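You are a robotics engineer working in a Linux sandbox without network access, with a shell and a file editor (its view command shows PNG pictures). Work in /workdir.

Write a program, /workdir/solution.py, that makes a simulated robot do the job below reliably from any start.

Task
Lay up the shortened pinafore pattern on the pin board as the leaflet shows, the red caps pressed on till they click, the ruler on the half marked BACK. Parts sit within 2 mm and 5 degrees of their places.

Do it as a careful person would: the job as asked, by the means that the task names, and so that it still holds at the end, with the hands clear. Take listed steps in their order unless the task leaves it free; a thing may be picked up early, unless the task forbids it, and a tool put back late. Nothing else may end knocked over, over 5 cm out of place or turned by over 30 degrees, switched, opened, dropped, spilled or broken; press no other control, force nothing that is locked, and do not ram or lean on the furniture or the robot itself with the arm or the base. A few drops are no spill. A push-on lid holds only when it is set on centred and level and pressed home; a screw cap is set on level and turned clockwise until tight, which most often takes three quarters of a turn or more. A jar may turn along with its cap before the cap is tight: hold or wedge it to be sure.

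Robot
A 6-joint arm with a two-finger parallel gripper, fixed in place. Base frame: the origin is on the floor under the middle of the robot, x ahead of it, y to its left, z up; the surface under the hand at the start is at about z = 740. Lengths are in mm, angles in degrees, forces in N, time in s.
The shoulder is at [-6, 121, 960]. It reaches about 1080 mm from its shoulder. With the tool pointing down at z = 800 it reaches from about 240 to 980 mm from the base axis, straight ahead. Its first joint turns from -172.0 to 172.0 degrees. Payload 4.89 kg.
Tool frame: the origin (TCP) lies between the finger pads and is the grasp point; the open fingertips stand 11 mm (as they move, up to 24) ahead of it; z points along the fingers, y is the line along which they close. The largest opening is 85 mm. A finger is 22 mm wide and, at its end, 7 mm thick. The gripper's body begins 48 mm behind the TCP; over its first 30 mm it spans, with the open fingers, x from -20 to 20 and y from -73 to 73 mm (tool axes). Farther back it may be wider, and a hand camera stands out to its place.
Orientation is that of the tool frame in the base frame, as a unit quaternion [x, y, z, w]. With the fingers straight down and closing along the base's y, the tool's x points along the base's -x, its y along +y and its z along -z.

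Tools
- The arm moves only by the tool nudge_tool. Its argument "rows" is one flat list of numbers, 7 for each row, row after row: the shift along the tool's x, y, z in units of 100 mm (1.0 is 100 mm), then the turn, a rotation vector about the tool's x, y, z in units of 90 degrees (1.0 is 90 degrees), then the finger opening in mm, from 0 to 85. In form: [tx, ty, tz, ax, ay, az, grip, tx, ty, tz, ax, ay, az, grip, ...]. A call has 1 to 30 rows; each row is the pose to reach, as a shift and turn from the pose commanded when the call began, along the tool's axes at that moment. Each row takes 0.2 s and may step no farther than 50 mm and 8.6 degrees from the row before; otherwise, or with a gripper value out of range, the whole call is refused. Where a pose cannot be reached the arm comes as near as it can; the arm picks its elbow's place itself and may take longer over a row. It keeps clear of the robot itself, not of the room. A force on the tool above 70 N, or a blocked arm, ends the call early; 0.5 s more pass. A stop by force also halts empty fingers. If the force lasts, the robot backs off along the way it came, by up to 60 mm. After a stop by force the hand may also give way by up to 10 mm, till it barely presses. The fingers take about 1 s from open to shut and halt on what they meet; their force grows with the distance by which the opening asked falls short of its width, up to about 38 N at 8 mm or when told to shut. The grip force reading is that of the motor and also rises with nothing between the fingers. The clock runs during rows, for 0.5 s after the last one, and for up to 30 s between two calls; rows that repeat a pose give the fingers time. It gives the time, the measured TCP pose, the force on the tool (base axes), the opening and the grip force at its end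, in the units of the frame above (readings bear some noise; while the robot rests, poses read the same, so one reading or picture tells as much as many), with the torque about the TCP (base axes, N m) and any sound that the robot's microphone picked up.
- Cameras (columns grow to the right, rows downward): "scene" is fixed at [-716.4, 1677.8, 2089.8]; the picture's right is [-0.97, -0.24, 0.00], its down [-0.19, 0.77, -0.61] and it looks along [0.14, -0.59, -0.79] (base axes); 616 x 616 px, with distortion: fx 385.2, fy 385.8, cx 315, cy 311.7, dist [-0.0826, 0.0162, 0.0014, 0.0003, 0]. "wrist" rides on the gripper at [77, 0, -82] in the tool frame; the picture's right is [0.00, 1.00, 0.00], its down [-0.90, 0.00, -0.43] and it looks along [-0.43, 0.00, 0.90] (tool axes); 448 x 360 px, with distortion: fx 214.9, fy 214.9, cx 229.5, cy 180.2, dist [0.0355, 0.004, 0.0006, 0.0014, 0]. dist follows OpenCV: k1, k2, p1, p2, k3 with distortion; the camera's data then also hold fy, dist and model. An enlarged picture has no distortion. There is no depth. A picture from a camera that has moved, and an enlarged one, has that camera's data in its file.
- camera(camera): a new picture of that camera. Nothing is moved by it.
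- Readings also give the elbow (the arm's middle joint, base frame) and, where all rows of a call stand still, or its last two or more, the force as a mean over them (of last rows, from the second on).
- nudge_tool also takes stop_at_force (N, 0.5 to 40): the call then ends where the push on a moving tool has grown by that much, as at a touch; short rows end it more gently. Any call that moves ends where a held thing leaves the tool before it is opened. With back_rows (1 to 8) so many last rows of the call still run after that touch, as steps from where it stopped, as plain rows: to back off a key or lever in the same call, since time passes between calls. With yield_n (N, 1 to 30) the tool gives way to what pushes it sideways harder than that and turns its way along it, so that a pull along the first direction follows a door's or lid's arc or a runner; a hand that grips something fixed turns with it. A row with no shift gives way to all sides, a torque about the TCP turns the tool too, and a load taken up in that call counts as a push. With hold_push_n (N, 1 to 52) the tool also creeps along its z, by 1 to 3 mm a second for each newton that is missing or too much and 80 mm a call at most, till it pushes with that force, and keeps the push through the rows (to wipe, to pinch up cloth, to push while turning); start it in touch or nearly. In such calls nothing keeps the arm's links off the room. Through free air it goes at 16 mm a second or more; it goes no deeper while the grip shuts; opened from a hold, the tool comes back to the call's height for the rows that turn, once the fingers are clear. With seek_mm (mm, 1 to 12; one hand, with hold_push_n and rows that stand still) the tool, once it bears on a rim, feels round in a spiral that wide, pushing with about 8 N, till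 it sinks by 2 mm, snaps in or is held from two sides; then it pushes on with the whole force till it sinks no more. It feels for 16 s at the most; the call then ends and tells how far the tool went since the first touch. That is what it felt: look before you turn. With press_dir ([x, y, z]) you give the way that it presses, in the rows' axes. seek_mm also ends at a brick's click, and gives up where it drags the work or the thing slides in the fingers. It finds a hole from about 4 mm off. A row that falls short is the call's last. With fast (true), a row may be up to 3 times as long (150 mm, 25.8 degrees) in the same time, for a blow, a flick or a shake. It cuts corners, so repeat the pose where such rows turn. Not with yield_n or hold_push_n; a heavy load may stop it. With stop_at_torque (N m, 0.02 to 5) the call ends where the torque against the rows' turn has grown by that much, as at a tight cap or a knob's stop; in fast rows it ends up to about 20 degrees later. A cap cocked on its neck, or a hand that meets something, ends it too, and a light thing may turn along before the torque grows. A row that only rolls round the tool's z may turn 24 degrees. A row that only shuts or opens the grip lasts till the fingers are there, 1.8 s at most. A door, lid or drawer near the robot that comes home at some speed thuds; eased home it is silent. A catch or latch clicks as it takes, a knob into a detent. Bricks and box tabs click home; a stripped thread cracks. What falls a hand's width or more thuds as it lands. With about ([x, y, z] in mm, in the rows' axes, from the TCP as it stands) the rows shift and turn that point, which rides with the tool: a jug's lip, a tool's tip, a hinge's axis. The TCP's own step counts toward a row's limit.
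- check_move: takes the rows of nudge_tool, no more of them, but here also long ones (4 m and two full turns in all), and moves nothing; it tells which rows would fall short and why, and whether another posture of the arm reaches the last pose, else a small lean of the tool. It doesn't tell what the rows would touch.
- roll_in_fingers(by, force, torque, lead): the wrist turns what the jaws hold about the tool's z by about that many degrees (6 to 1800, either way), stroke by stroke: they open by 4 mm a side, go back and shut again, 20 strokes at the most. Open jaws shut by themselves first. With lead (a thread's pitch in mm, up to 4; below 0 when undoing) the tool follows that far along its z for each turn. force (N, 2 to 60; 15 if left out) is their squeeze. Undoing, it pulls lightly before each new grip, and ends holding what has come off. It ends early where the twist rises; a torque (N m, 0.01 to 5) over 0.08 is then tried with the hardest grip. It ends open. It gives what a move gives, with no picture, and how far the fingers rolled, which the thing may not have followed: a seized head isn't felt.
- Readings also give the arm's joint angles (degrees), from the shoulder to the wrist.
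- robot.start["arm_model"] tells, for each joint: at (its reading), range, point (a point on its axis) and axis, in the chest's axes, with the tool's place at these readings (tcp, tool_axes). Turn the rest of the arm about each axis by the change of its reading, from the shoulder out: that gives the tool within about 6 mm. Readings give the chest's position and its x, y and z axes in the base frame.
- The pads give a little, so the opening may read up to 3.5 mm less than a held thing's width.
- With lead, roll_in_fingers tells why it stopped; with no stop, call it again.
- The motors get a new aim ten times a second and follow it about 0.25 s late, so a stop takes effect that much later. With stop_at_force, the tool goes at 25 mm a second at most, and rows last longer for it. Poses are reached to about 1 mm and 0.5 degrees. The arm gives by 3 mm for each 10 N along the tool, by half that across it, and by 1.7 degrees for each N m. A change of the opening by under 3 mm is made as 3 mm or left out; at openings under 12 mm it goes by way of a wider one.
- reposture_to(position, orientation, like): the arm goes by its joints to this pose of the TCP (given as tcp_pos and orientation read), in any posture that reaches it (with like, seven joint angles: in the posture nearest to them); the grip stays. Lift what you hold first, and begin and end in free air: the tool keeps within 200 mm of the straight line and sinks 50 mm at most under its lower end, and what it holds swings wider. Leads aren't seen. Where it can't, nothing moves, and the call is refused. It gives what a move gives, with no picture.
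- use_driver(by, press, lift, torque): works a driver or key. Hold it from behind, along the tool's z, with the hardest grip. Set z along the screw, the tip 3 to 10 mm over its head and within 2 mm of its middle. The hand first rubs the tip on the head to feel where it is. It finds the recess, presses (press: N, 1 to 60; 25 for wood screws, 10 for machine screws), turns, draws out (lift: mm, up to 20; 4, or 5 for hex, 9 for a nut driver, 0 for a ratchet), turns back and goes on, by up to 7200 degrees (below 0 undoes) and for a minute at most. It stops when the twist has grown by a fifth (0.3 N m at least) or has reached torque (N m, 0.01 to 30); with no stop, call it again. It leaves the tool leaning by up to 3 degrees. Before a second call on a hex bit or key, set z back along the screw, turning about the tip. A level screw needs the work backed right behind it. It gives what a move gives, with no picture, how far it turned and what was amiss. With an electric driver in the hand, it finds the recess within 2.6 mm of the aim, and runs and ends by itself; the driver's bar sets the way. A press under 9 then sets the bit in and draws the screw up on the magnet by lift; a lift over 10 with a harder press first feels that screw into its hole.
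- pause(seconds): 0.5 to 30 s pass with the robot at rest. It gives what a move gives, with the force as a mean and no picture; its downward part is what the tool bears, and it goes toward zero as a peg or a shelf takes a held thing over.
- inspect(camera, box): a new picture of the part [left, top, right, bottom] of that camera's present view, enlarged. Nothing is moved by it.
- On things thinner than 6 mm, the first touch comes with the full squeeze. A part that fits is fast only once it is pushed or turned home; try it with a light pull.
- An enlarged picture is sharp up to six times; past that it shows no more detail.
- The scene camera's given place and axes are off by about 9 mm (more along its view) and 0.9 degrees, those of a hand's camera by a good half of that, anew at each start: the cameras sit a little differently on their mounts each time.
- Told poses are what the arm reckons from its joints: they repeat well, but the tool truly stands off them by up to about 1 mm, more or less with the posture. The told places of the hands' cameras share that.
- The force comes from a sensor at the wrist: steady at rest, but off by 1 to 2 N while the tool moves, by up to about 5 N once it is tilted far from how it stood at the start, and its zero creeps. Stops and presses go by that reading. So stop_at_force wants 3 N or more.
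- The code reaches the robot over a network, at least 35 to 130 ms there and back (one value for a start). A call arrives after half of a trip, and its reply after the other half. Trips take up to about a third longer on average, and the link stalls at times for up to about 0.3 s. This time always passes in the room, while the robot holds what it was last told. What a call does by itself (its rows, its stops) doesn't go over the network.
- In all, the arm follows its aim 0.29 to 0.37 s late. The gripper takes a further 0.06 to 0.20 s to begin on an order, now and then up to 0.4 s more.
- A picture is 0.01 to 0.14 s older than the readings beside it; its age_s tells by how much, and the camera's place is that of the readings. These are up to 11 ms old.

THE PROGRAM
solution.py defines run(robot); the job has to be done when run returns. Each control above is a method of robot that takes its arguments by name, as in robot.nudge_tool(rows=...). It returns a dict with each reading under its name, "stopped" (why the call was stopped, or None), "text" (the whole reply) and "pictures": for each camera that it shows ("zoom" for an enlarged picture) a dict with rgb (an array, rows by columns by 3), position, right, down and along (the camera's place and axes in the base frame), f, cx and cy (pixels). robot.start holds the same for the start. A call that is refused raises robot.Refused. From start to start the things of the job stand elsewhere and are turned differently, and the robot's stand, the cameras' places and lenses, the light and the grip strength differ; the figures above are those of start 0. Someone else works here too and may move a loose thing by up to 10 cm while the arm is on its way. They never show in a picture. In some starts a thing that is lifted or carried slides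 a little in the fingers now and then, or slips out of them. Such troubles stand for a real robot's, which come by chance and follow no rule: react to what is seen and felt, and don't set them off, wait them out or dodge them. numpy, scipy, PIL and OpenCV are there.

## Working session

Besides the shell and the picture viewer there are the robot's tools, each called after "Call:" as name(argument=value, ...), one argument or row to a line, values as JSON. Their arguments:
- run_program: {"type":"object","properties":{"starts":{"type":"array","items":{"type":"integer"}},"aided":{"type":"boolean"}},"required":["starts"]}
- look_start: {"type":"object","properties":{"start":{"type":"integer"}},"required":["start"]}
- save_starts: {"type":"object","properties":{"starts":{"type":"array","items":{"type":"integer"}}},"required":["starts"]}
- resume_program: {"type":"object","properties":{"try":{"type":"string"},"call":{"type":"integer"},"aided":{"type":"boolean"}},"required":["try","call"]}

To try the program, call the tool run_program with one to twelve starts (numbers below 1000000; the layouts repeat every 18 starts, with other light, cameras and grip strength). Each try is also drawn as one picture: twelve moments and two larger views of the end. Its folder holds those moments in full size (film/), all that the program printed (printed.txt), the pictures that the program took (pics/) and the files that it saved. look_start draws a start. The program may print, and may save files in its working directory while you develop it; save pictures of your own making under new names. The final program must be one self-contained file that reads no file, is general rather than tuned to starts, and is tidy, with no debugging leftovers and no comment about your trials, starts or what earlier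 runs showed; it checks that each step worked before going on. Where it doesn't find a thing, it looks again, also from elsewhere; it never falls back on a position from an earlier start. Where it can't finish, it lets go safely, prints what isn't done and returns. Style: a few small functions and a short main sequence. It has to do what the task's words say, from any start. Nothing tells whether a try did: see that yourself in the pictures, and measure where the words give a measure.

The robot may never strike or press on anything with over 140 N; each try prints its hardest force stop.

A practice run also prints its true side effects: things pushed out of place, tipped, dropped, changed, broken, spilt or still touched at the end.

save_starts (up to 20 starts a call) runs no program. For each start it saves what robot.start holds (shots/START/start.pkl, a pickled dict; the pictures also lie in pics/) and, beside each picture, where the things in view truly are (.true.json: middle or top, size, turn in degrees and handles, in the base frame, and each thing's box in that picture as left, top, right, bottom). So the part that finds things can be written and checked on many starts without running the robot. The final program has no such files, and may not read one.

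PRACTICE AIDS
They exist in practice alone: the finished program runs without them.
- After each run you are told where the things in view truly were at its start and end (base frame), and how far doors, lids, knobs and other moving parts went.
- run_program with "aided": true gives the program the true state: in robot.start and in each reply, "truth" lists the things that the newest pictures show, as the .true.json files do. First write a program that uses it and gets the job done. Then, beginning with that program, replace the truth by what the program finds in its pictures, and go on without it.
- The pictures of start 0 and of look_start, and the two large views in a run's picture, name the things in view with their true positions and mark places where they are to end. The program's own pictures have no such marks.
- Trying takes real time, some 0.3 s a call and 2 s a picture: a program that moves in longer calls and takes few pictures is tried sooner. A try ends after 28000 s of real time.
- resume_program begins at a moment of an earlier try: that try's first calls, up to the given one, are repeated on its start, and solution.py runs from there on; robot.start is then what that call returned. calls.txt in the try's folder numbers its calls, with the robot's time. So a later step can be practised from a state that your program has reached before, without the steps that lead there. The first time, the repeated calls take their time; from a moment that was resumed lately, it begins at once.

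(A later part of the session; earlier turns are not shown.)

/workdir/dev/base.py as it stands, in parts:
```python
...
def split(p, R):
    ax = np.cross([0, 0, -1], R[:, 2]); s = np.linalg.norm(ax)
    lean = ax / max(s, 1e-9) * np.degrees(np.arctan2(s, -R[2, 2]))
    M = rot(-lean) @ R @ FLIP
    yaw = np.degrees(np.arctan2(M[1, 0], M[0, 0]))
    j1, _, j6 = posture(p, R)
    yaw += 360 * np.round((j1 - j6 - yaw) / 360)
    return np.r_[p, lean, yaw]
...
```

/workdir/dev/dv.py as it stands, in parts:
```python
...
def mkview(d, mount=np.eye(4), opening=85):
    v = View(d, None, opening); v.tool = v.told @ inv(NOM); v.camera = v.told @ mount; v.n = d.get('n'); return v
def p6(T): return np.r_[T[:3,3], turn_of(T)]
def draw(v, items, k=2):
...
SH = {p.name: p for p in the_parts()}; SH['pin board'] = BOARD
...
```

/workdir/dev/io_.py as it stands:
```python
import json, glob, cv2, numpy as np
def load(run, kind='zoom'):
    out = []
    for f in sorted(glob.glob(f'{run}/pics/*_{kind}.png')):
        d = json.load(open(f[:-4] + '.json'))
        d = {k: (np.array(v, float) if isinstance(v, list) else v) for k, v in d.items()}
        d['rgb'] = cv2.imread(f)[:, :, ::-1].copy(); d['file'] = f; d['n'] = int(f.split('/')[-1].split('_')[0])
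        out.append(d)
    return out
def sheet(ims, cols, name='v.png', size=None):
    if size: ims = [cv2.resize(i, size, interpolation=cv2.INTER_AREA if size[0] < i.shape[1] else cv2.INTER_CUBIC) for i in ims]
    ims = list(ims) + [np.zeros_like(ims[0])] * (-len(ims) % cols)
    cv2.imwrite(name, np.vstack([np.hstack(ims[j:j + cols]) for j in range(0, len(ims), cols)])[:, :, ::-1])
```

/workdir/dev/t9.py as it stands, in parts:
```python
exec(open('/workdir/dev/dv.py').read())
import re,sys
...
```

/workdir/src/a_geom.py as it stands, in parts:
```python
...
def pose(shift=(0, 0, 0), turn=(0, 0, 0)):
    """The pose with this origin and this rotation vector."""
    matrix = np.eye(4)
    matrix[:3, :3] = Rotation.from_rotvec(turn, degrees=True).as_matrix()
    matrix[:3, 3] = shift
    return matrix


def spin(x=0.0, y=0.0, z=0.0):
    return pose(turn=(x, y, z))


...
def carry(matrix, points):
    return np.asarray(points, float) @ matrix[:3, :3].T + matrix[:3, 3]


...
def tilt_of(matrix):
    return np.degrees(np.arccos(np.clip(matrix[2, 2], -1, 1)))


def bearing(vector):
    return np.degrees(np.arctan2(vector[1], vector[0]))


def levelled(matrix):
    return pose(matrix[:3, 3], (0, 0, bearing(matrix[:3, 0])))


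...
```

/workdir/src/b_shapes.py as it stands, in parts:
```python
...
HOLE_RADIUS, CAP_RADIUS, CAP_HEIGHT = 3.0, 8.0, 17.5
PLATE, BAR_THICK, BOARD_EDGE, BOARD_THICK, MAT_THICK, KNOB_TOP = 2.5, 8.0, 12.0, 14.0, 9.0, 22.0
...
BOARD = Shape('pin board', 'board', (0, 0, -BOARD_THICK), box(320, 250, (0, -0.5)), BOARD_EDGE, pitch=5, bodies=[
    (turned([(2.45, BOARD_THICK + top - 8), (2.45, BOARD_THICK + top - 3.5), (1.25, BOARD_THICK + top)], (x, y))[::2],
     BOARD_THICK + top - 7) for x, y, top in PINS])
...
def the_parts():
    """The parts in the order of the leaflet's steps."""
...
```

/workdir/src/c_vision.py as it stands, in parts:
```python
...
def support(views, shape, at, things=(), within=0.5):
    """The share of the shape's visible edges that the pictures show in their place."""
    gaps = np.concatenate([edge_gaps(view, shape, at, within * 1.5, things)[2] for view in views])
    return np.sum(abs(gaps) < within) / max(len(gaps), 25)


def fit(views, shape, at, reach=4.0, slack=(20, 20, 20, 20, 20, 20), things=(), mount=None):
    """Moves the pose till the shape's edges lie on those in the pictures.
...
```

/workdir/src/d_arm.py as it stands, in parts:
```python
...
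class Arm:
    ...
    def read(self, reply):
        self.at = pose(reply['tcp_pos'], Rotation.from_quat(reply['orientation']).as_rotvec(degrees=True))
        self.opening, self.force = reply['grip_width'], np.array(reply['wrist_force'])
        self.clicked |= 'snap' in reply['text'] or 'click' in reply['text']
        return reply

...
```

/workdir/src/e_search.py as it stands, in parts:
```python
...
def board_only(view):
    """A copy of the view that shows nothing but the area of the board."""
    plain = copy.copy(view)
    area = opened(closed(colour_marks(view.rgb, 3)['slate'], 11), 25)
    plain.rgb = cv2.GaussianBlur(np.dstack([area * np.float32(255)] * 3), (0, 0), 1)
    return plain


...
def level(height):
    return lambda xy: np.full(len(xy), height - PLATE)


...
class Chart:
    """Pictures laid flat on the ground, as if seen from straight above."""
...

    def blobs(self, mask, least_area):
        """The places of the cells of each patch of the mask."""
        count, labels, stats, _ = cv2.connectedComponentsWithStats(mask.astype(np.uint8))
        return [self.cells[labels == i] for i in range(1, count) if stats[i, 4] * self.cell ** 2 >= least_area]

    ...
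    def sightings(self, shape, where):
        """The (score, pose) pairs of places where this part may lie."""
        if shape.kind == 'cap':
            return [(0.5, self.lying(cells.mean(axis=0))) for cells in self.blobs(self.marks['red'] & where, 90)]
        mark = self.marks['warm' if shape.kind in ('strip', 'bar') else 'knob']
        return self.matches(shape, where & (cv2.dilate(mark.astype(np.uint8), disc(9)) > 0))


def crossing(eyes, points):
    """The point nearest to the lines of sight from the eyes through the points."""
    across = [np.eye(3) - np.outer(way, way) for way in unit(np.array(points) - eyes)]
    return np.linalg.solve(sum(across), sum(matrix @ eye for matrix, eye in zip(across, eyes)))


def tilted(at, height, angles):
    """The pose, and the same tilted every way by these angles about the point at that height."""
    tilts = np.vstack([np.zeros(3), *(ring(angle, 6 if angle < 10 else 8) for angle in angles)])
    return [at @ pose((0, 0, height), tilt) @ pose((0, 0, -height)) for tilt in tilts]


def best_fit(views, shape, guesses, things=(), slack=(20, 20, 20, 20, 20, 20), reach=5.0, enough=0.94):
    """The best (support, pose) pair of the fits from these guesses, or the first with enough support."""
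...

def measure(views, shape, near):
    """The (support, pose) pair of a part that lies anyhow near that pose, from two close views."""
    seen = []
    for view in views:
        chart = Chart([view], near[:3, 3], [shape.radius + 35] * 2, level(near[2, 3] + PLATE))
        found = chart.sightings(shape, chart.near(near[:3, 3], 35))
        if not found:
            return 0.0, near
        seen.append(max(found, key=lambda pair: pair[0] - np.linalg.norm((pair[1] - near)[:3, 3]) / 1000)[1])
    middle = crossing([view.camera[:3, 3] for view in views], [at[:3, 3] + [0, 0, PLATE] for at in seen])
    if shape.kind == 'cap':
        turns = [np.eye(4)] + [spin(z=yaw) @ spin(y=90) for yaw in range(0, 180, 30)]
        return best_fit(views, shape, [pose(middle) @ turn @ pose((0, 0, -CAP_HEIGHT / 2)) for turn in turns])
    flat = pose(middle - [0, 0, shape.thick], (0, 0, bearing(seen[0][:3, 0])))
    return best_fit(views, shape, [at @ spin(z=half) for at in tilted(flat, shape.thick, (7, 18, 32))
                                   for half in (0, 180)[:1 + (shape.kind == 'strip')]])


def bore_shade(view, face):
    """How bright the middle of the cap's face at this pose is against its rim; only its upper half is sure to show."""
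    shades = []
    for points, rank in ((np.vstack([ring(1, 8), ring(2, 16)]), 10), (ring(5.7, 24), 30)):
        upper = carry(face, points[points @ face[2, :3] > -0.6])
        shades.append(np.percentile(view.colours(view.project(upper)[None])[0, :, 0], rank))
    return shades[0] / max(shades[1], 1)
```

View /workdir/runs/027_start215/film.png

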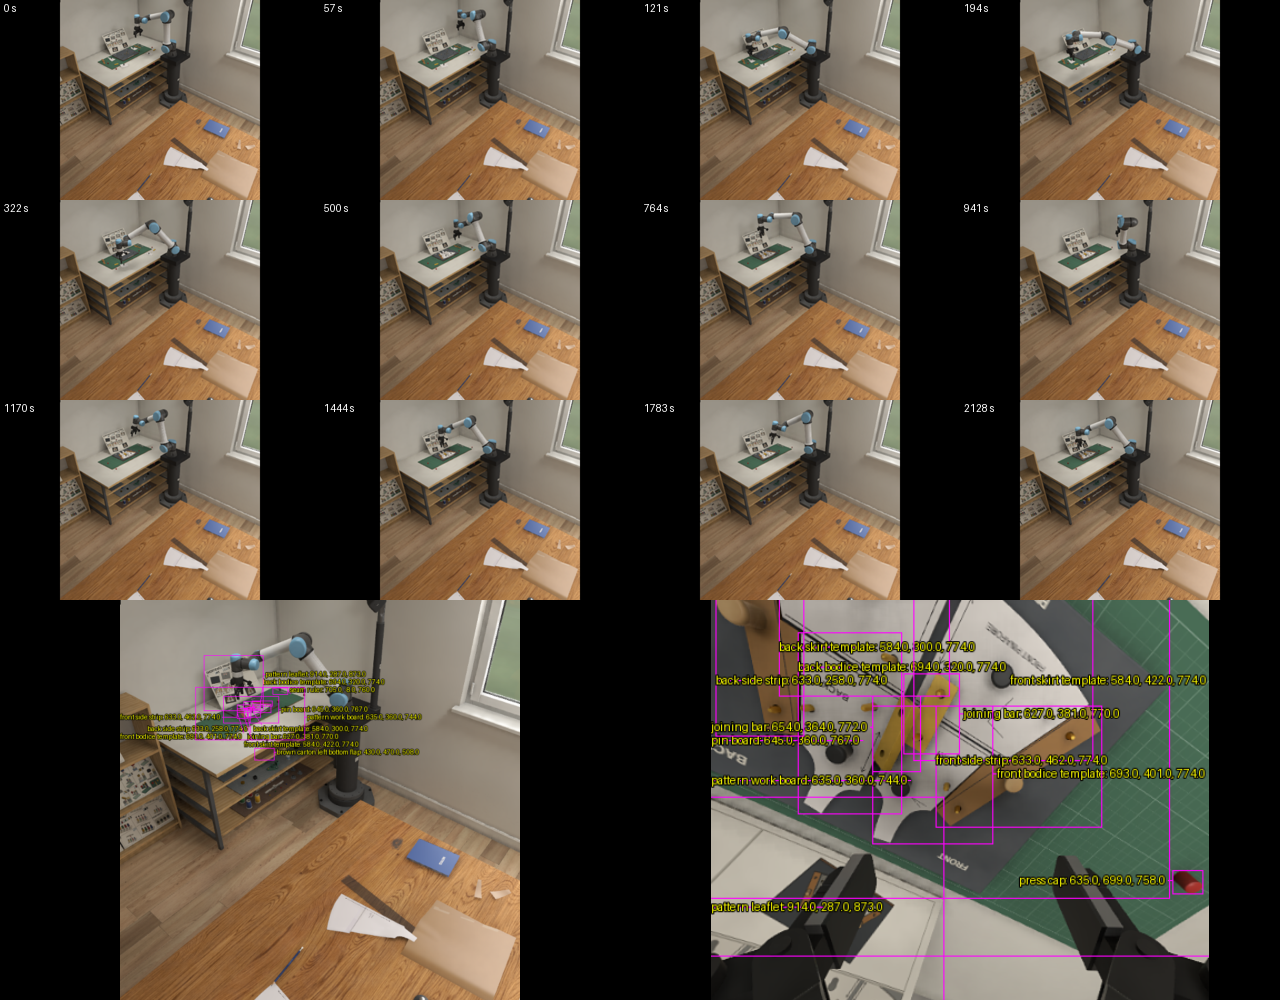

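```bash
cd /workdir; cat dev/dv.py; cat dev/trace.py; grep -n "left the tool" runs/027_start215/calls.txt | head; sed -n 1,12p runs/027_start215/calls.txt | cut -c1-200
```

```text
import sys, glob
sys.path.insert(0, '/workdir/dev')
from io_ import *
for f in sorted(glob.glob('/workdir/src/[a-y]_*.py')): exec(compile(open(f).read(), f, 'exec'))
np.set_printoptions(precision=2, suppress=True, linewidth=170)
NOM = np.eye(4); NOM[:3,:3] = np.c_[[0,1,0],[-0.903,0,-0.4297],[-0.4297,0,0.903]]; NOM[:3,3] = [76.8,0,-81.2]
def mkview(d, mount=np.eye(4), opening=85):
    v = View(d, None, opening); v.tool = v.told @ inv(NOM); v.camera = v.told @ mount; v.n = d.get('n'); return v
def p6(T): return np.r_[T[:3,3], turn_of(T)]
def draw(v, items, k=2):
    im = cv2.resize(v.rgb.clip(0,255).astype(np.uint8), None, fx=k, fy=k, interpolation=cv2.INTER_CUBIC)
    for it in items:
        sh, at = it[:2]
        pts, ac, g = edge_gaps(v, sh, at, 0.75, it[2] if len(it) > 2 else ())
        if len(pts):
            for (x, y), e in zip(v.project(pts), g):
                cv2.circle(im, (int(round((x+.5)*k-.5)), int(round((y+.5)*k-.5))), 1, (0,255,255) if abs(e) < 0.5 else (255,0,255), -1)
    return im
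import pickle
def unpick(d):
    v = View.__new__(View); v.__dict__.update(d); v.rgb = v.rgb.astype(np.float32); return v
def lin(V, shape, at, f, names, reach=1.2, free=True):
    A=[];b=[]
    for v in V:
        p, ac, g = edge_gaps(v, shape, at, reach); ok=np.isfinite(g)
        if not ok.any(): continue
        l = carry(inv(at), p[ok]); n = ac[ok] @ at[:3,:3]
        cols=[np.sum(x*n,1) for x in f(l)]
        A.append(np.c_[np.array(cols).T, n, np.cross(l,n)/50] if free else np.array(cols).T); b.append(g[ok])
    A=np.vstack(A); b=np.concatenate(b); w=np.ones(len(b))
    for i in range(10):
        x=np.linalg.lstsq(np.vstack([A*w[:,None],np.eye(A.shape[1])*1.0]),np.r_[b*w,np.zeros(A.shape[1])],rcond=None)[0]; w=1/np.hypot(0.15,A@x-b)
    print('   ',{k:round(float(v),2) for k,v in zip(names,x)}, 'mad', np.median(abs(A@x-b)).round(3), len(b))
def surveys():
    out = {}
    for f in sorted(glob.glob('/workdir/runs/01[1-4]_start*/survey.pkl')): out[int(f.split('start')[1].split('/')[0])] = f
    return dict(sorted(out.items()))
SH = {p.name: p for p in the_parts()}; SH['pin board'] = BOARD
def show_fits(run, idx, cols=3, name='v.png', which=None):
    d = pickle.load(open(f'/workdir/runs/{run}/trace.pkl','rb')); ims = []
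    for i in idx:
        n, vs, at, th = d['fits'][i]
        for k in (vs if which is None else vs[:which]):
            ims.append(draw(unpick(d['views'][k]), [(SH[n], at, [(SH[a], b) for a, b in th])], 1))
    sheet(ims, cols, name, (448,358))
def show_views(run, idx, cols=3, name='v.png'):
    d = pickle.load(open(f'/workdir/runs/{run}/trace.pkl','rb'))
    sheet([d['views'][k]['rgb'] for k in idx], cols, name, (448,358))


# ---- dev tracing
import pickle, time, functools
np.set_printoptions(precision=2, suppress=True, linewidth=170)
_log = open('trace.txt', 'w'); _views = []; _n = [0]; _B = []
def _p(*a): print(f'[{_n[0]}]', *a, file=_log, flush=True)
def _p6(T): return None if T is None else np.r_[T[:3,3], turn_of(T)]
def _wrap(owner, name, before=None, after=None):
    f = getattr(owner, name) if owner else globals()[name]
    @functools.wraps(f)
    def g(*a, **k):
        if before: before(*a, **k)
        try: r = f(*a, **k)
        except Trouble as e:
            if not getattr(e, 'seen', 0): _p('TROUBLE in', name, e); e.seen = 1
            raise
        if after: after(r, *a, **k)
        return r
    setattr(owner, name, g) if owner else globals().__setitem__(name, g)
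def _pack(v):
    d = dict(v.__dict__); d['rgb'] = v.rgb.round().astype(np.uint8); return d
def _read(r, arm, reply):
    extra = [l for l in reply['text'].splitlines() if not l.startswith(('time','tcp_pos','orientation','wrist_','joint','elbow','chest','truth','grasp_f','grip_w','mean','stopped in row','joints allow'))]
    st = reply.get('stopped')
    if st and 'as much as was asked' not in st or extra: _p('   reply:', (st or '')[:90], '|', ' / '.join(extra)[:300])
_wrap(Arm, 'read', after=_read)
def _look(v, arm, *a): v.n = len(_views); _views.append(_pack(v))
_wrap(Arm, 'look', after=_look)
_wrap(Arm, 'feel', after=lambda r, arm, goal, force, *a: _p(f'   feel {force}: short {r:.1f} d', arm.at[:3,3]-goal[:3,3], turn_of(arm.at @ inv(goal)), 'F', arm.force))
_wrap(Arm, 'settle', after=lambda r, arm, goal: _p('   settle d', arm.at[:3,3]-goal[:3,3], turn_of(arm.at @ inv(goal))))
_wrap(Arm, 'set_grip', after=lambda r, arm, o: _p(f'   grip {o} -> {arm.opening} F', arm.force))
_wrap(Arm, 'go')
_fits = []
def _bf(r, views, shape, starts, things=(), slack=None, reach=None, enough=None):
    _fits.append((shape.name, [v.n for v in views], r[1], [(s.name, a) for s, a in things]))
    _p(f'   fit#{len(_fits)-1} {shape.name} views {[v.n for v in views]} share {r[0]:.2f} at', _p6(r[1])[:3], f'tilt {tilt_of(r[1]):.1f} vs start', _p6(inv(starts[0]) @ r[1]))
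_wrap(None, 'best_fit', after=_bf)
_prev = [None]
def _tb(r, b, views, things):
    _fits.append(('pin board', [v.n for v in views], b.board, [(s.name, a) for s, a in things]))
    _p(f'   board#{len(_fits)-1} share {support(views, BOARD, b.board, things):.2f}', _p6(b.board)[[0,1,2,5]])
_wrap(Bench, 'track_board', after=_tb)
_wrap(Bench, 'find_board', after=lambda r, b: (_B.append(b), _p('board', _p6(b.board), 'mount', _p6(b.arm.mount))))
_wrap(Bench, 'survey', after=lambda r, b, *a: _p('survey', [(p.model, at[:2,3].round().tolist()) for p, at in b.loose]))
_wrap(Bench, 'shows_in_place', after=lambda r, b, p: _p('  in place', p.name, r, _p6(inv(b.place_of(p)) @ _fits[-1][2])))
_wrap(Bench, 'follow_board', after=lambda r, b: _p('  follow_board', _p6(b.board)))
_wrap(None, 'set_down', before=lambda b, g, o: _p('  set_down', g[:3,3].round(), f'tilt {tilt_of(g):.0f}'))
_wrap(None, 'press_home', before=lambda b, c: _p('  press', b.arm.clicked))
def _pick(b, part, at, m):
    g = m.grasp; a = m.start @ g.tool
    _p(f'  pick {part.name} at', at[:3,3].round(1), f'tilt {tilt_of(at):.0f} lean {180-tilt_of(g.tool):.0f} w {g.width}/{g.opening} tooltilt {180-tilt_of(a):.0f} j6 {posture(a).roll:.0f} st {posture(a).stretch:.0f} ->', m.goal[:3,3].round())
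_wrap(None, 'pick', before=_pick)
_wrap(None, 'lay_up', before=lambda b, p: _p('==', p.name))
for _f in ('fetch', 'measure_held', 'align', 'put_on_pins', 'free_hand', 'lift'): _wrap(None, _f)
_run = run
class _Robot:
    def __init__(s, r): s.r = r; s.start = r.start; s.Refused = r.Refused
    def __getattr__(s, k):
        f = getattr(s.r, k)
        def g(**kw):
            _n[0] += 1; return f(**kw)
        return g
def run(robot):
    try: _run(_Robot(robot))
    finally: pickle.dump(dict(views=_views, fits=_fits), open('trace.pkl', 'wb'))
1 1.7 s nudge_tool
2 2.8 s pause
3 2.9 s inspect
4 4.9 s nudge_tool
5 6.0 s pause
6 6.1 s inspect
7 9.3 s nudge_tool
8 10.4 s pause
9 10.4 s inspect
10 12.3 s nudge_tool
11 13.4 s pause
12 13.5 s inspect
```

```bash
cd /workdir && cat dev/io_.py; ls runs/027_start215/pics | wc -l; ls runs/027_start215/pics | sort -n | tail -12; wc -l runs/027_start215/calls.txt; awk '{print $4}' runs/027_start215/calls.txt | sort | uniq -c; sed -n 380,470p runs/027_start215/calls.txt | tr '\n' ';' | cut -c1-3000
```

```text
import json, glob, cv2, numpy as np
def load(run, kind='zoom'):
    out = []
    for f in sorted(glob.glob(f'{run}/pics/*_{kind}.png')):
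        d = json.load(open(f[:-4] + '.json'))
        d = {k: (np.array(v, float) if isinstance(v, list) else v) for k, v in d.items()}
        d['rgb'] = cv2.imread(f)[:, :, ::-1].copy(); d['file'] = f; d['n'] = int(f.split('/')[-1].split('_')[0])
        out.append(d)
    return out
def sheet(ims, cols, name='v.png', size=None):
    if size: ims = [cv2.resize(i, size, interpolation=cv2.INTER_AREA if size[0] < i.shape[1] else cv2.INTER_CUBIC) for i in ims]
    ims = list(ims) + [np.zeros_like(ims[0])] * (-len(ims) % cols)
    cv2.imwrite(name, np.vstack([np.hstack(ims[j:j + cols]) for j in range(0, len(ims), cols)])[:, :, ::-1])
950
1585_zoom.json
1585_zoom.png
1588_zoom.json
1588_zoom.png
1591_zoom.json
1591_zoom.png
1594_zoom.json
1594_zoom.png
1597_zoom.json
1597_zoom.png
1600_zoom.json
1600_zoom.png
1534 runs/027_start215/calls.txt
    473 inspect
    588 nudge_tool
    473 pause
380 570.1 s pause;381 570.2 s inspect;382 572.1 s nudge_tool;383 573.2 s pause;384 573.3 s inspect;385 575.2 s nudge_tool;386 576.4 s pause;387 576.5 s inspect;388 578.6 s nudge_tool;389 579.8 s pause;390 579.9 s inspect;391 582.6 s nudge_tool;392 583.7 s pause;393 583.8 s inspect;394 585.7 s nudge_tool;395 586.8 s pause;396 586.9 s inspect;397 589.9 s nudge_tool;398 591.0 s pause;399 591.0 s inspect;400 593.0 s nudge_tool;401 594.1 s pause;402 594.2 s inspect;403 596.1 s nudge_tool;404 597.2 s pause;405 597.2 s inspect;406 599.4 s nudge_tool;407 600.5 s pause;408 600.5 s inspect;409 602.6 s nudge_tool;410 603.7 s pause;411 603.8 s inspect;412 606.4 s nudge_tool;413 607.5 s pause;414 607.6 s inspect;415 619.7 s nudge_tool;416 620.8 s pause;417 620.9 s inspect;418 623.2 s nudge_tool;419 624.3 s pause;420 624.4 s inspect;421 634.8 s nudge_tool;422 635.7 s nudge_tool;423 636.6 s nudge_tool;424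 637.7 s pause;425 637.8 s inspect;426 642.3 s nudge_tool;427 644.0 s nudge_tool;428 646.1 s nudge_tool;429 647.2 s nudge_tool;430 648.7 s nudge_tool;431 649.6 s nudge_tool;432 650.7 s pause;433 650.8 s inspect;434 652.0 s pause;435 652.1 s inspect;436 653.1 s nudge_tool;437 656.0 s nudge_tool;438 662.9 s nudge_tool;439 664.5 s nudge_tool;440 666.1 s nudge_tool;441 667.0 s nudge_tool;442 669.3 s nudge_tool;443 670.3 s pause;444 670.4 s inspect;445 672.0 s nudge_tool;446 673.0 s pause;447 673.1 s inspect;448 677.2 s nudge_tool;449 678.3 s pause;450 678.3 s inspect;451 679.9 s nudge_tool;452 680.9 s pause;453 681.0 s inspect;454 684.5 s nudge_tool;455 685.6 s nudge_tool;456 686.5 s nudge_tool;457 687.5 s pause;458 687.6 s inspect;459 692.1 s nudge_tool;460 694.0 s nudge_tool;461 696.1 s nudge_tool;462 697.2 s nudge_tool;463 700.8 s nudge_tool;464 701.7 s nudge_tool;465 702.6 s nudge_tool;466 703.5 s nudge_tool;467 704.5 s pause;468 704.6 s inspect;469 705.8 s pause;470 705.9 s inspect;
```

```bash
cd /workdir && cat > /tmp/a.py <<'E'
exec(open('/workdir/dev/dv.py').read())
P = load('runs/027_start215')
print(len(P))
# index by inspect call number
calls=[int(l.split()[0]) for l in open('runs/027_start215/calls.txt') if 'inspect' in l]
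P.sort(key=lambda d:d['n'])
for c,d in zip(calls,P): d['call']=c
sel=[d for d in P if 455<d['call']<560]
ims=[]
for d in sel[:30]:
    im=cv2.resize(d['rgb'],(224,180),interpolation=cv2.INTER_AREA); cv2.putText(im,str(d['call']),(4,14),0,0.5,(255,255,0),1); ims.append(im)
sheet(ims,6)
E
python3 /tmp/a.py
```

```text
473
```

View /workdir/v.png

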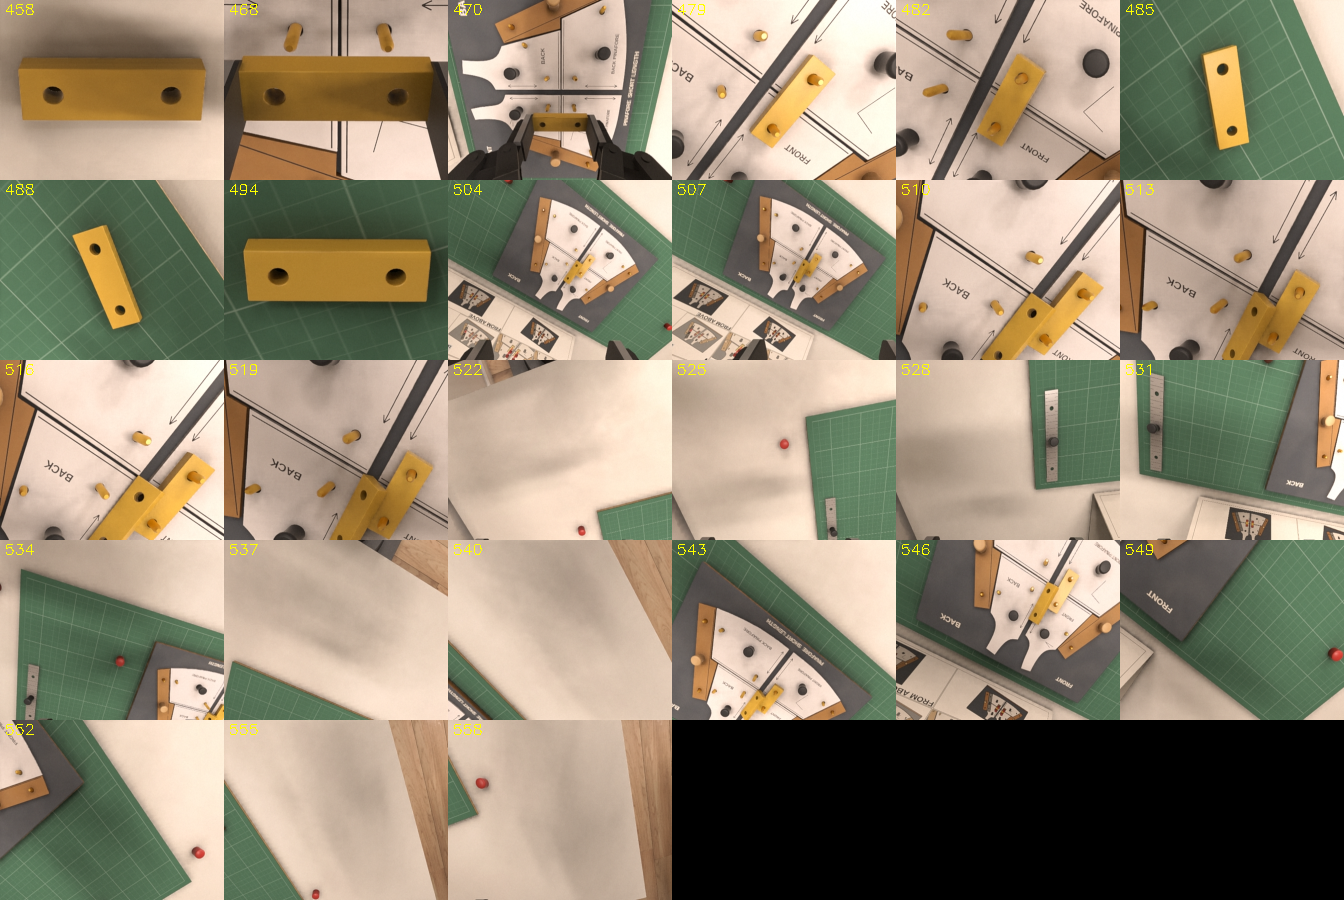

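```bash
cd /workdir && cat > /tmp/a.py <<'E'
exec(open('/workdir/dev/dv.py').read())
P = load('runs/027_start215')
calls=[int(l.split()[0]) for l in open('runs/027_start215/calls.txt') if 'inspect' in l]
P.sort(key=lambda d:d['n'])
for c,d in zip(calls,P): d['call']=c
sel=[d for d in P if 560<d['call']<700]
ims=[]
for d in sel[:42]:
    im=cv2.resize(d['rgb'],(192,154),interpolation=cv2.INTER_AREA); cv2.putText(im,str(d['call']),(4,14),0,0.5,(255,255,0),1); ims.append(im)
sheet(ims,7)
E
python3 /tmp/a.py; sed -n 494,506p runs/027_start215/calls.txt
```

```text
494 741.5 s inspect
495 745.8 s nudge_tool
496 747.7 s nudge_tool
497 749.8 s nudge_tool
498 750.9 s nudge_tool
499 755.0 s nudge_tool
500 756.3 s nudge_tool
501 757.4 s nudge_tool
502 759.9 s nudge_tool
503 761.0 s pause
504 761.1 s inspect
505 763.5 s nudge_tool
506 764.6 s pause
```

View /workdir/v.png

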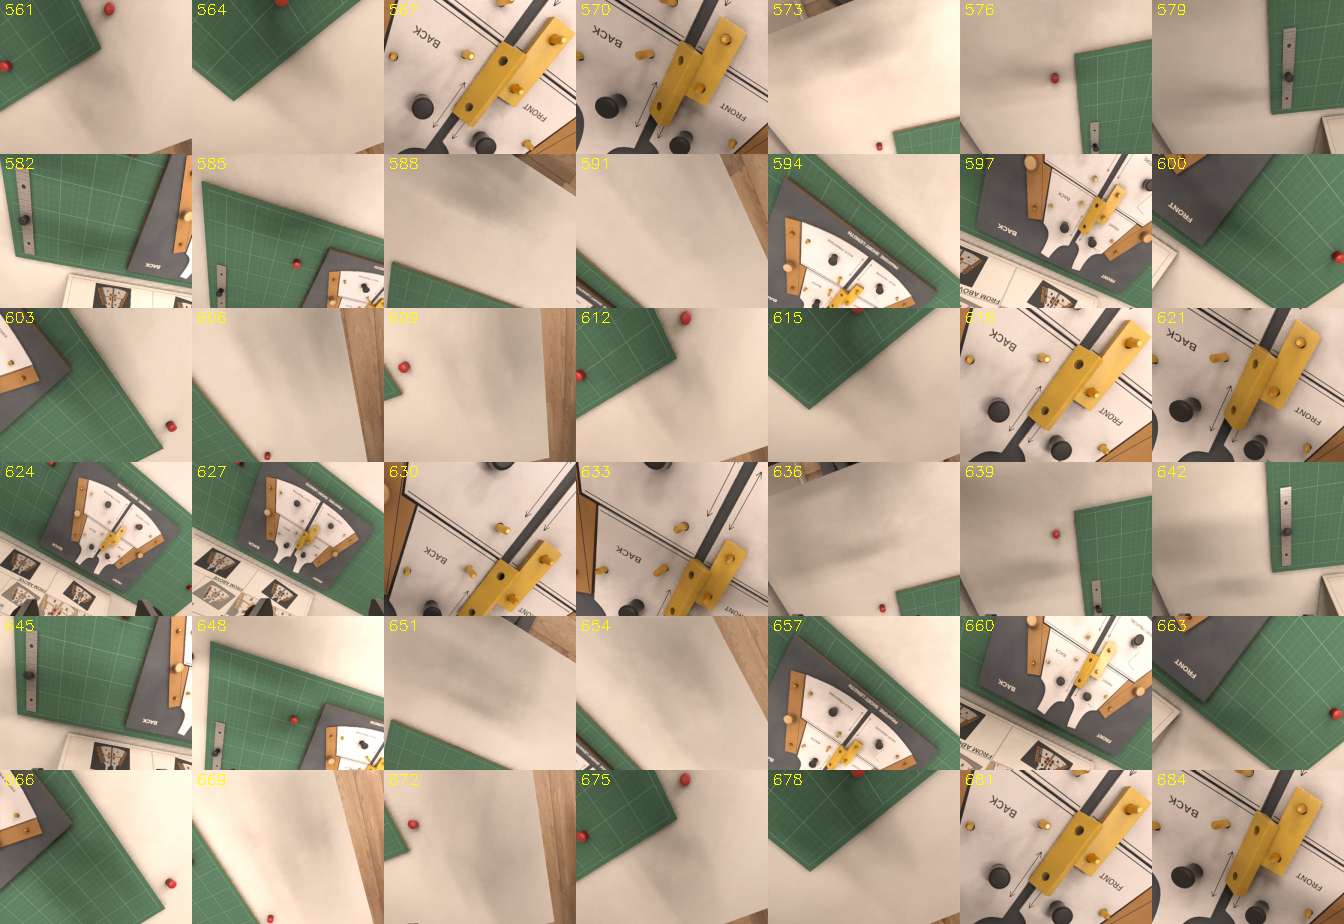

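```bash
cd /workdir && cat > dev/ld.py <<'E'
exec(open('/workdir/dev/dv.py').read())
def load_calls(run):
    P = load('/workdir/runs/'+run); P.sort(key=lambda d:d['n'])
    calls=[int(l.split()[0]) for l in open(f'/workdir/runs/{run}/calls.txt') if 'inspect' in l]
    return dict(zip(calls,P))
def recal(P, board):
    views=[mkview(d) for c,d in list(P.items())[1:10]]
    mount=np.eye(4); slack=(30,30,30,.1,.1,5)
    areas=[board_only(v) for v in views]
    for reach in (40,8): board=fit(areas,BOARD,levelled(board),reach,slack,mount=mount)
    for v in views: v.camera=v.told@mount
    for reach in (4,2,1.5): board=fit(views,BOARD,levelled(board),reach,slack,mount=mount)
    print('cal',support(views,BOARD,board),p6(board),p6(mount))
    return board,mount
E
cat > /tmp/a.py <<'E'
exec(open('/workdir/dev/ld.py').read())
P=load_calls('027_start215')
board,mount=recal(P,pose((645,360,749),(0,0,-90)))
pickle.dump((board,mount),open('/tmp/215.pkl','wb'))
bar=SH['back joining bar']
ims=[]
for a,b in ((567,570),(618,621),(681,684)):
    V=[mkview(P[c],mount) for c in (a,b)]
    near=pose((654,364,763))
    for view in V:
        chart = Chart([view], near[:3, 3], [bar.radius + 35] * 2, level(near[2, 3] + PLATE))
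        print([(round(s,2),p6(t)[[0,1,5]]) for s,t in chart.sightings(bar, chart.near(near[:3, 3], 35))])
    s,at=measure(V,bar,near); print(s,p6(at))
    ims+=[draw(v,[(bar,at)],1) for v in V]
sheet(ims,2)
E
python3 /tmp/a.py
```

```text
cal 0.7054878048780487 [644.1  361.94 749.45   0.27   0.32 -89.96] [ 0.69 -2.34  2.24 -0.07  0.19 -0.43]
[(np.float64(0.6), array([653.59, 367.59, -90.  ])), (np.float64(0.5), array([627.59, 385.59,  90.  ])), (np.float64(0.37), array([677.59, 369.59,  97.5 ])), (np.float64(0.37), array([653.59, 387.59,  92.5 ]))]
[(np.float64(0.55), array([627.59, 381.59,  90.  ])), (np.float64(0.43), array([655.59, 363.59, -90.  ])), (np.float64(0.34), array([657.59, 383.59,  90.  ])), (np.float64(0.31), array([677.59, 365.59,  95.  ]))]
0.45118343195266275 [645.11 383.45 707.91  13.52  11.44 -88.98]
[(np.float64(0.58), array([653.59, 367.59, -90.  ])), (np.float64(0.51), array([627.59, 385.59, -90.  ])), (np.float64(0.36), array([679.59, 369.59,  97.5 ])), (np.float64(0.35), array([653.59, 387.59, -87.5 ]))]
[(np.float64(0.57), array([627.59, 381.59,  90.  ])), (np.float64(0.44), array([655.59, 363.59, -90.  ])), (np.float64(0.33), array([653.59, 383.59,  95.  ])), (np.float64(0.32), array([677.59, 365.59,  95.  ]))]
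0.4600591715976331 [644.8  381.82 709.68   6.5    6.05 -89.61]
[(np.float64(0.6), array([653.59, 367.59,  90.  ])), (np.float64(0.49), array([627.59, 385.59,  90.  ])), (np.float64(0.37), array([677.59, 369.59,  97.5 ])), (np.float64(0.35), array([653.59, 387.59, -90.  ]))]
[(np.float64(0.56), array([627.59, 381.59, -90.  ])), (np.float64(0.45), array([655.59, 363.59,  90.  ])), (np.float64(0.34), array([657.59, 383.59, -90.  ])), (np.float64(0.32), array([679.59, 365.59, -85.  ]))]
0.47041420118343197 [645.58 383.1  709.27  11.81 -13.13  89.67]
```

View /workdir/v.png

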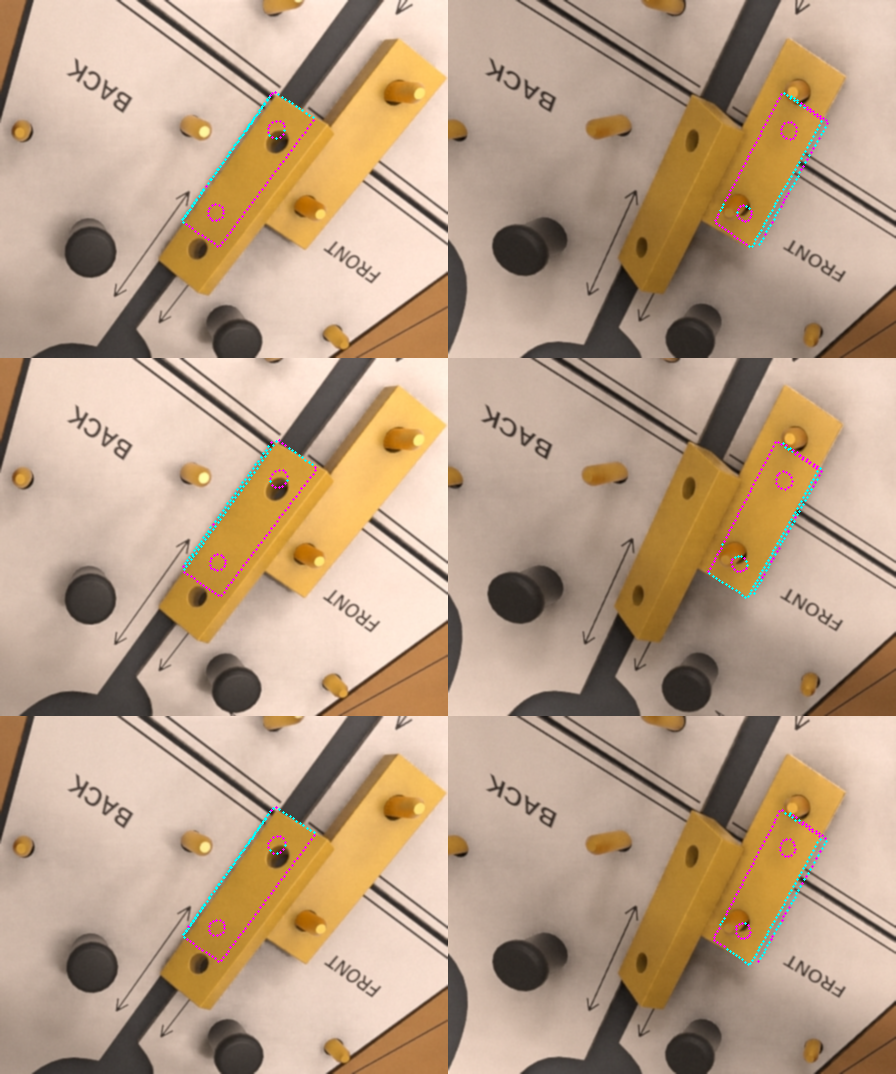

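```bash
cd /workdir && ls src && cp -r src /tmp/src_027 && python3 - <<'E'
import re,glob
f=[x for x in glob.glob('src/*.py') if 'def measure(' in open(x).read()][0]
s=open(f).read()
a=s.index('def measure('); b=s.index('def bore_shade')
new='''def sight_twice(views, shape, near, things):
    """The middle and the yaw of the part that both views show best near that pose, other than the things; or None."""
    seen = []
    for view in views:
        chart = Chart([view], near[:3, 3], [shape.radius + 35] * 2, level(near[2, 3] + PLATE))
        twins = [(other, at) for other, at in things if other.model == shape.model]
        seen.append(chart.sightings(shape, chart.near(near[:3, 3], 35) & chart.clear_of(twins)))
    pairs = [(one + two - np.linalg.norm((a - b)[:3, 3]) / 50 - np.linalg.norm((a - near)[:3, 3]) / 500, a, b)
             for (one, a), (two, b) in itertools.product(*seen)]
    if not pairs:
        return None
    _, a, b = max(pairs, key=lambda pair: pair[0])
    return crossing([view.camera[:3, 3] for view in views], np.array([a, b])[:, :3, 3] + [0, 0, PLATE]), bearing(a[:3, 0])


def measure(views, shape, near, things):
    """The (support, pose) pair of a part that lies anyhow among the things near that pose, from two close views."""
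    sighted = sight_twice(views, shape, near, things)
    if sighted is None:
        return 0.0, near
    middle, yaw = sighted
    if shape.kind == 'cap':
        turns = [np.eye(4)] + [spin(z=yaw) @ spin(y=90) for yaw in range(0, 180, 30)]
        return best_fit(views, shape, [pose(middle) @ turn @ pose((0, 0, -CAP_HEIGHT / 2)) for turn in turns], things)
    flat = pose(middle - [0, 0, shape.thick], (0, 0, yaw))
    return best_fit(views, shape, [at @ spin(z=half) for at in tilted(flat, shape.thick, (7, 18, 32))
                                   for half in (0, 180)[:1 + (shape.kind == 'strip')]], things)


'''
s=s[:a]+new+s[b:]
s=s.replace('''    def blobs(self, mask, least_area):''','''    def clear_of(self, things):
        """The cells that are not at the middle of one of the things."""
        return ~np.any([self.near(at[:3, 3], 14) for _, at in things], axis=0)

    def blobs(self, mask, least_area):''')
open(f,'w').write(s)
E
cat > /tmp/a.py <<'E'
exec(open('/workdir/dev/ld.py').read())
import time
P=load_calls('027_start215')
board,mount=pickle.load(open('/tmp/215.pkl','rb'))
bar=SH['back joining bar']
things=[(p,board@pose((0,0,BOARD_THICK))@p.seat) for p in the_parts()[:7]]
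ims=[]
for a,b in ((516,519),(567,570),(618,621),(681,684)):
  for th in (things[6:],things):
    V=[mkview(P[c],mount) for c in (a,b)]
    near=pose((654,364,763)) if a>520 else pose((627,341,763))
    t=time.time(); s,at=measure(V,bar,near,th); print(s,p6(at),tilt_of(at),time.time()-t)
  ims+=[draw(v,[(bar,at,th)],1) for v in V]
sheet(ims,4,size=(336,269))
E
python3 /tmp/a.py
```

```text
a_geom.py
b_shapes.py
c_vision.py
d_arm.py
e_search.py
f_bench.py
g_grasp.py
h_steps.py
0.44791666666666663 [631.07 368.13 763.19   9.48 -15.08  87.87] 16.104813052333387 2.0697576999664307
0.39880952380952384 [624.45 366.46 759.64  -4.65  -2.94  87.22] 4.982962877468561 3.204200029373169
0.6286764705882353 [653.58 366.78 762.46   6.82  10.41 -90.05] 11.197985429047025 2.187406539916992
0.6572769953051643 [653.59 366.21 761.69   2.84   7.16 -90.48] 6.9242615641664305 3.3887577056884766
0.6286764705882353 [653.73 366.87 762.4    6.88  11.39 -90.14] 11.969161509852784 1.7480309009552002
0.6206896551724138 [653.66 363.93 761.7   -3.19  -9.37 -91.13] 8.885643442634708 4.258321762084961
0.6158088235294117 [653.5  366.82 762.76  10.52  -7.66  89.36] 11.72563622419913 2.1455612182617188
0.6384976525821596 [653.46 366.54 762.06  10.12  -5.33  89.03] 10.31818615027571 3.248290538787842
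```

View /workdir/v.png

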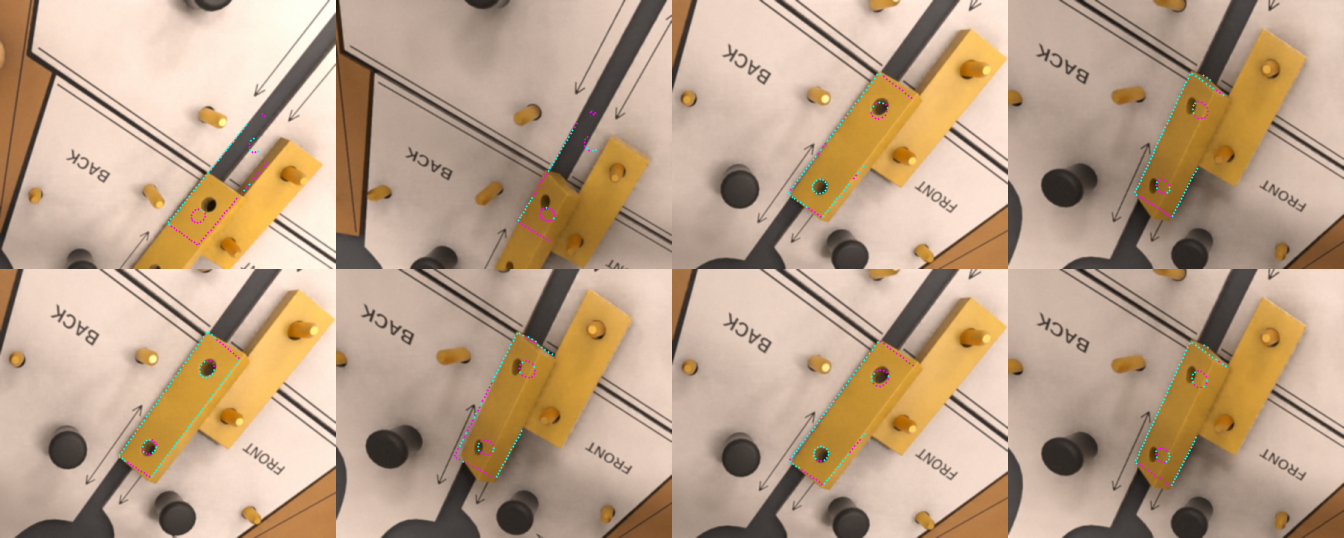

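```bash
cd /workdir && cat > /tmp/a.py <<'E'
exec(open('/workdir/dev/ld.py').read())
import time
P=load_calls('027_start215')
board,mount=pickle.load(open('/tmp/215.pkl','rb'))
bar=SH['back joining bar']
things=[(p,board@pose((0,0,BOARD_THICK))@p.seat) for p in the_parts()[:7]]
ims=[]
for a,b in ((567,570),(618,621),(681,684)):
    V=[mkview(P[c],mount) for c in (a,b)]
    near=pose((654,364,763))
    middle,yaw=sight_twice(V,bar,near,things); print(middle,yaw)
    best=(0,)
    for roll in (-90,-70,-55,-45,-30,-20,20,30,45,55,70):
        g=pose(middle,(0,0,yaw))@spin(y=roll)@pose((0,0,-4))
        s,at=best_fit(V,bar,[g],things); print('  ',roll,round(s,2),carry(at,(0,0,4)),round(tilt_of(at)), round(best_fit(V,bar,[g])[0],2))
        if s>best[0]: best=(s,at)
    ims+=[draw(v,[(bar,best[1],things)],1) for v in V]
sheet(ims[:4],2)
E
python3 /tmp/a.py
```

```text
[653.3  364.84 772.83] -90.00000000000001
   -90 0.59 [652.49 363.71 773.33] 98 0.59
   -70 0.3 [652.48 363.07 773.62] 84 0.66
   -55 0.45 [653.17 365.05 770.34] 40 0.58
   -45 0.58 [652.19 363.83 773.78] 41 0.58
   -30 0.55 [652.35 365.16 774.7 ] 19 0.58
   -20 0.53 [652.36 365.23 774.52] 19 0.56
   20 0.49 [653.39 365.45 770.84] 16 0.52
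   30 0.95 [653.07 365.58 772.86] 47 0.95
   45 0.96 [653.07 365.58 772.87] 47 0.95
   55 0.95 [653.07 365.58 772.87] 47 0.95
   70 0.95 [653.07 365.58 772.86] 47 0.95
[653.35 364.93 772.94] -90.00000000000001
   -90 0.61 [652.25 363.64 773.22] 98 0.59
   -70 0.62 [651.27 366.58 776.44] 69 0.65
   -55 0.46 [652.51 365.01 769.86] 42 0.55
   -45 0.57 [652.14 363.83 773.44] 42 0.56
   -30 0.52 [652.15 365.29 774.13] 20 0.55
   -20 0.53 [652.16 365.34 773.96] 19 0.54
   20 0.5 [653.48 365.53 770.81] 17 0.49
   30 0.92 [653.14 365.7  772.18] 45 0.92
   45 0.94 [653.08 365.6  772.63] 47 0.93
   55 0.94 [653.08 365.6  772.62] 47 0.94
   70 0.94 [653.08 365.6  772.62] 47 0.94
[653.28 364.87 772.77] 89.99999999999999
   -90 0.43 [653.25 364.08 773.1 ] 84 0.49
   -70 0.93 [653.09 365.55 772.97] 47 0.93
   -55 0.93 [653.08 365.55 772.96] 47 0.93
   -45 0.93 [653.08 365.55 772.97] 47 0.92
   -30 0.9 [653.19 365.66 772.45] 45 0.89
   -20 0.5 [653.53 365.36 770.76] 14 0.49
   20 0.54 [652.26 365.31 774.25] 17 0.56
   30 0.55 [652.17 365.21 774.58] 20 0.56
   45 0.6 [652.17 363.87 773.74] 40 0.59
   55 0.48 [652.47 365.03 770.45] 40 0.59
   70 0.38 [652.5  363.43 771.71] 86 0.64
```

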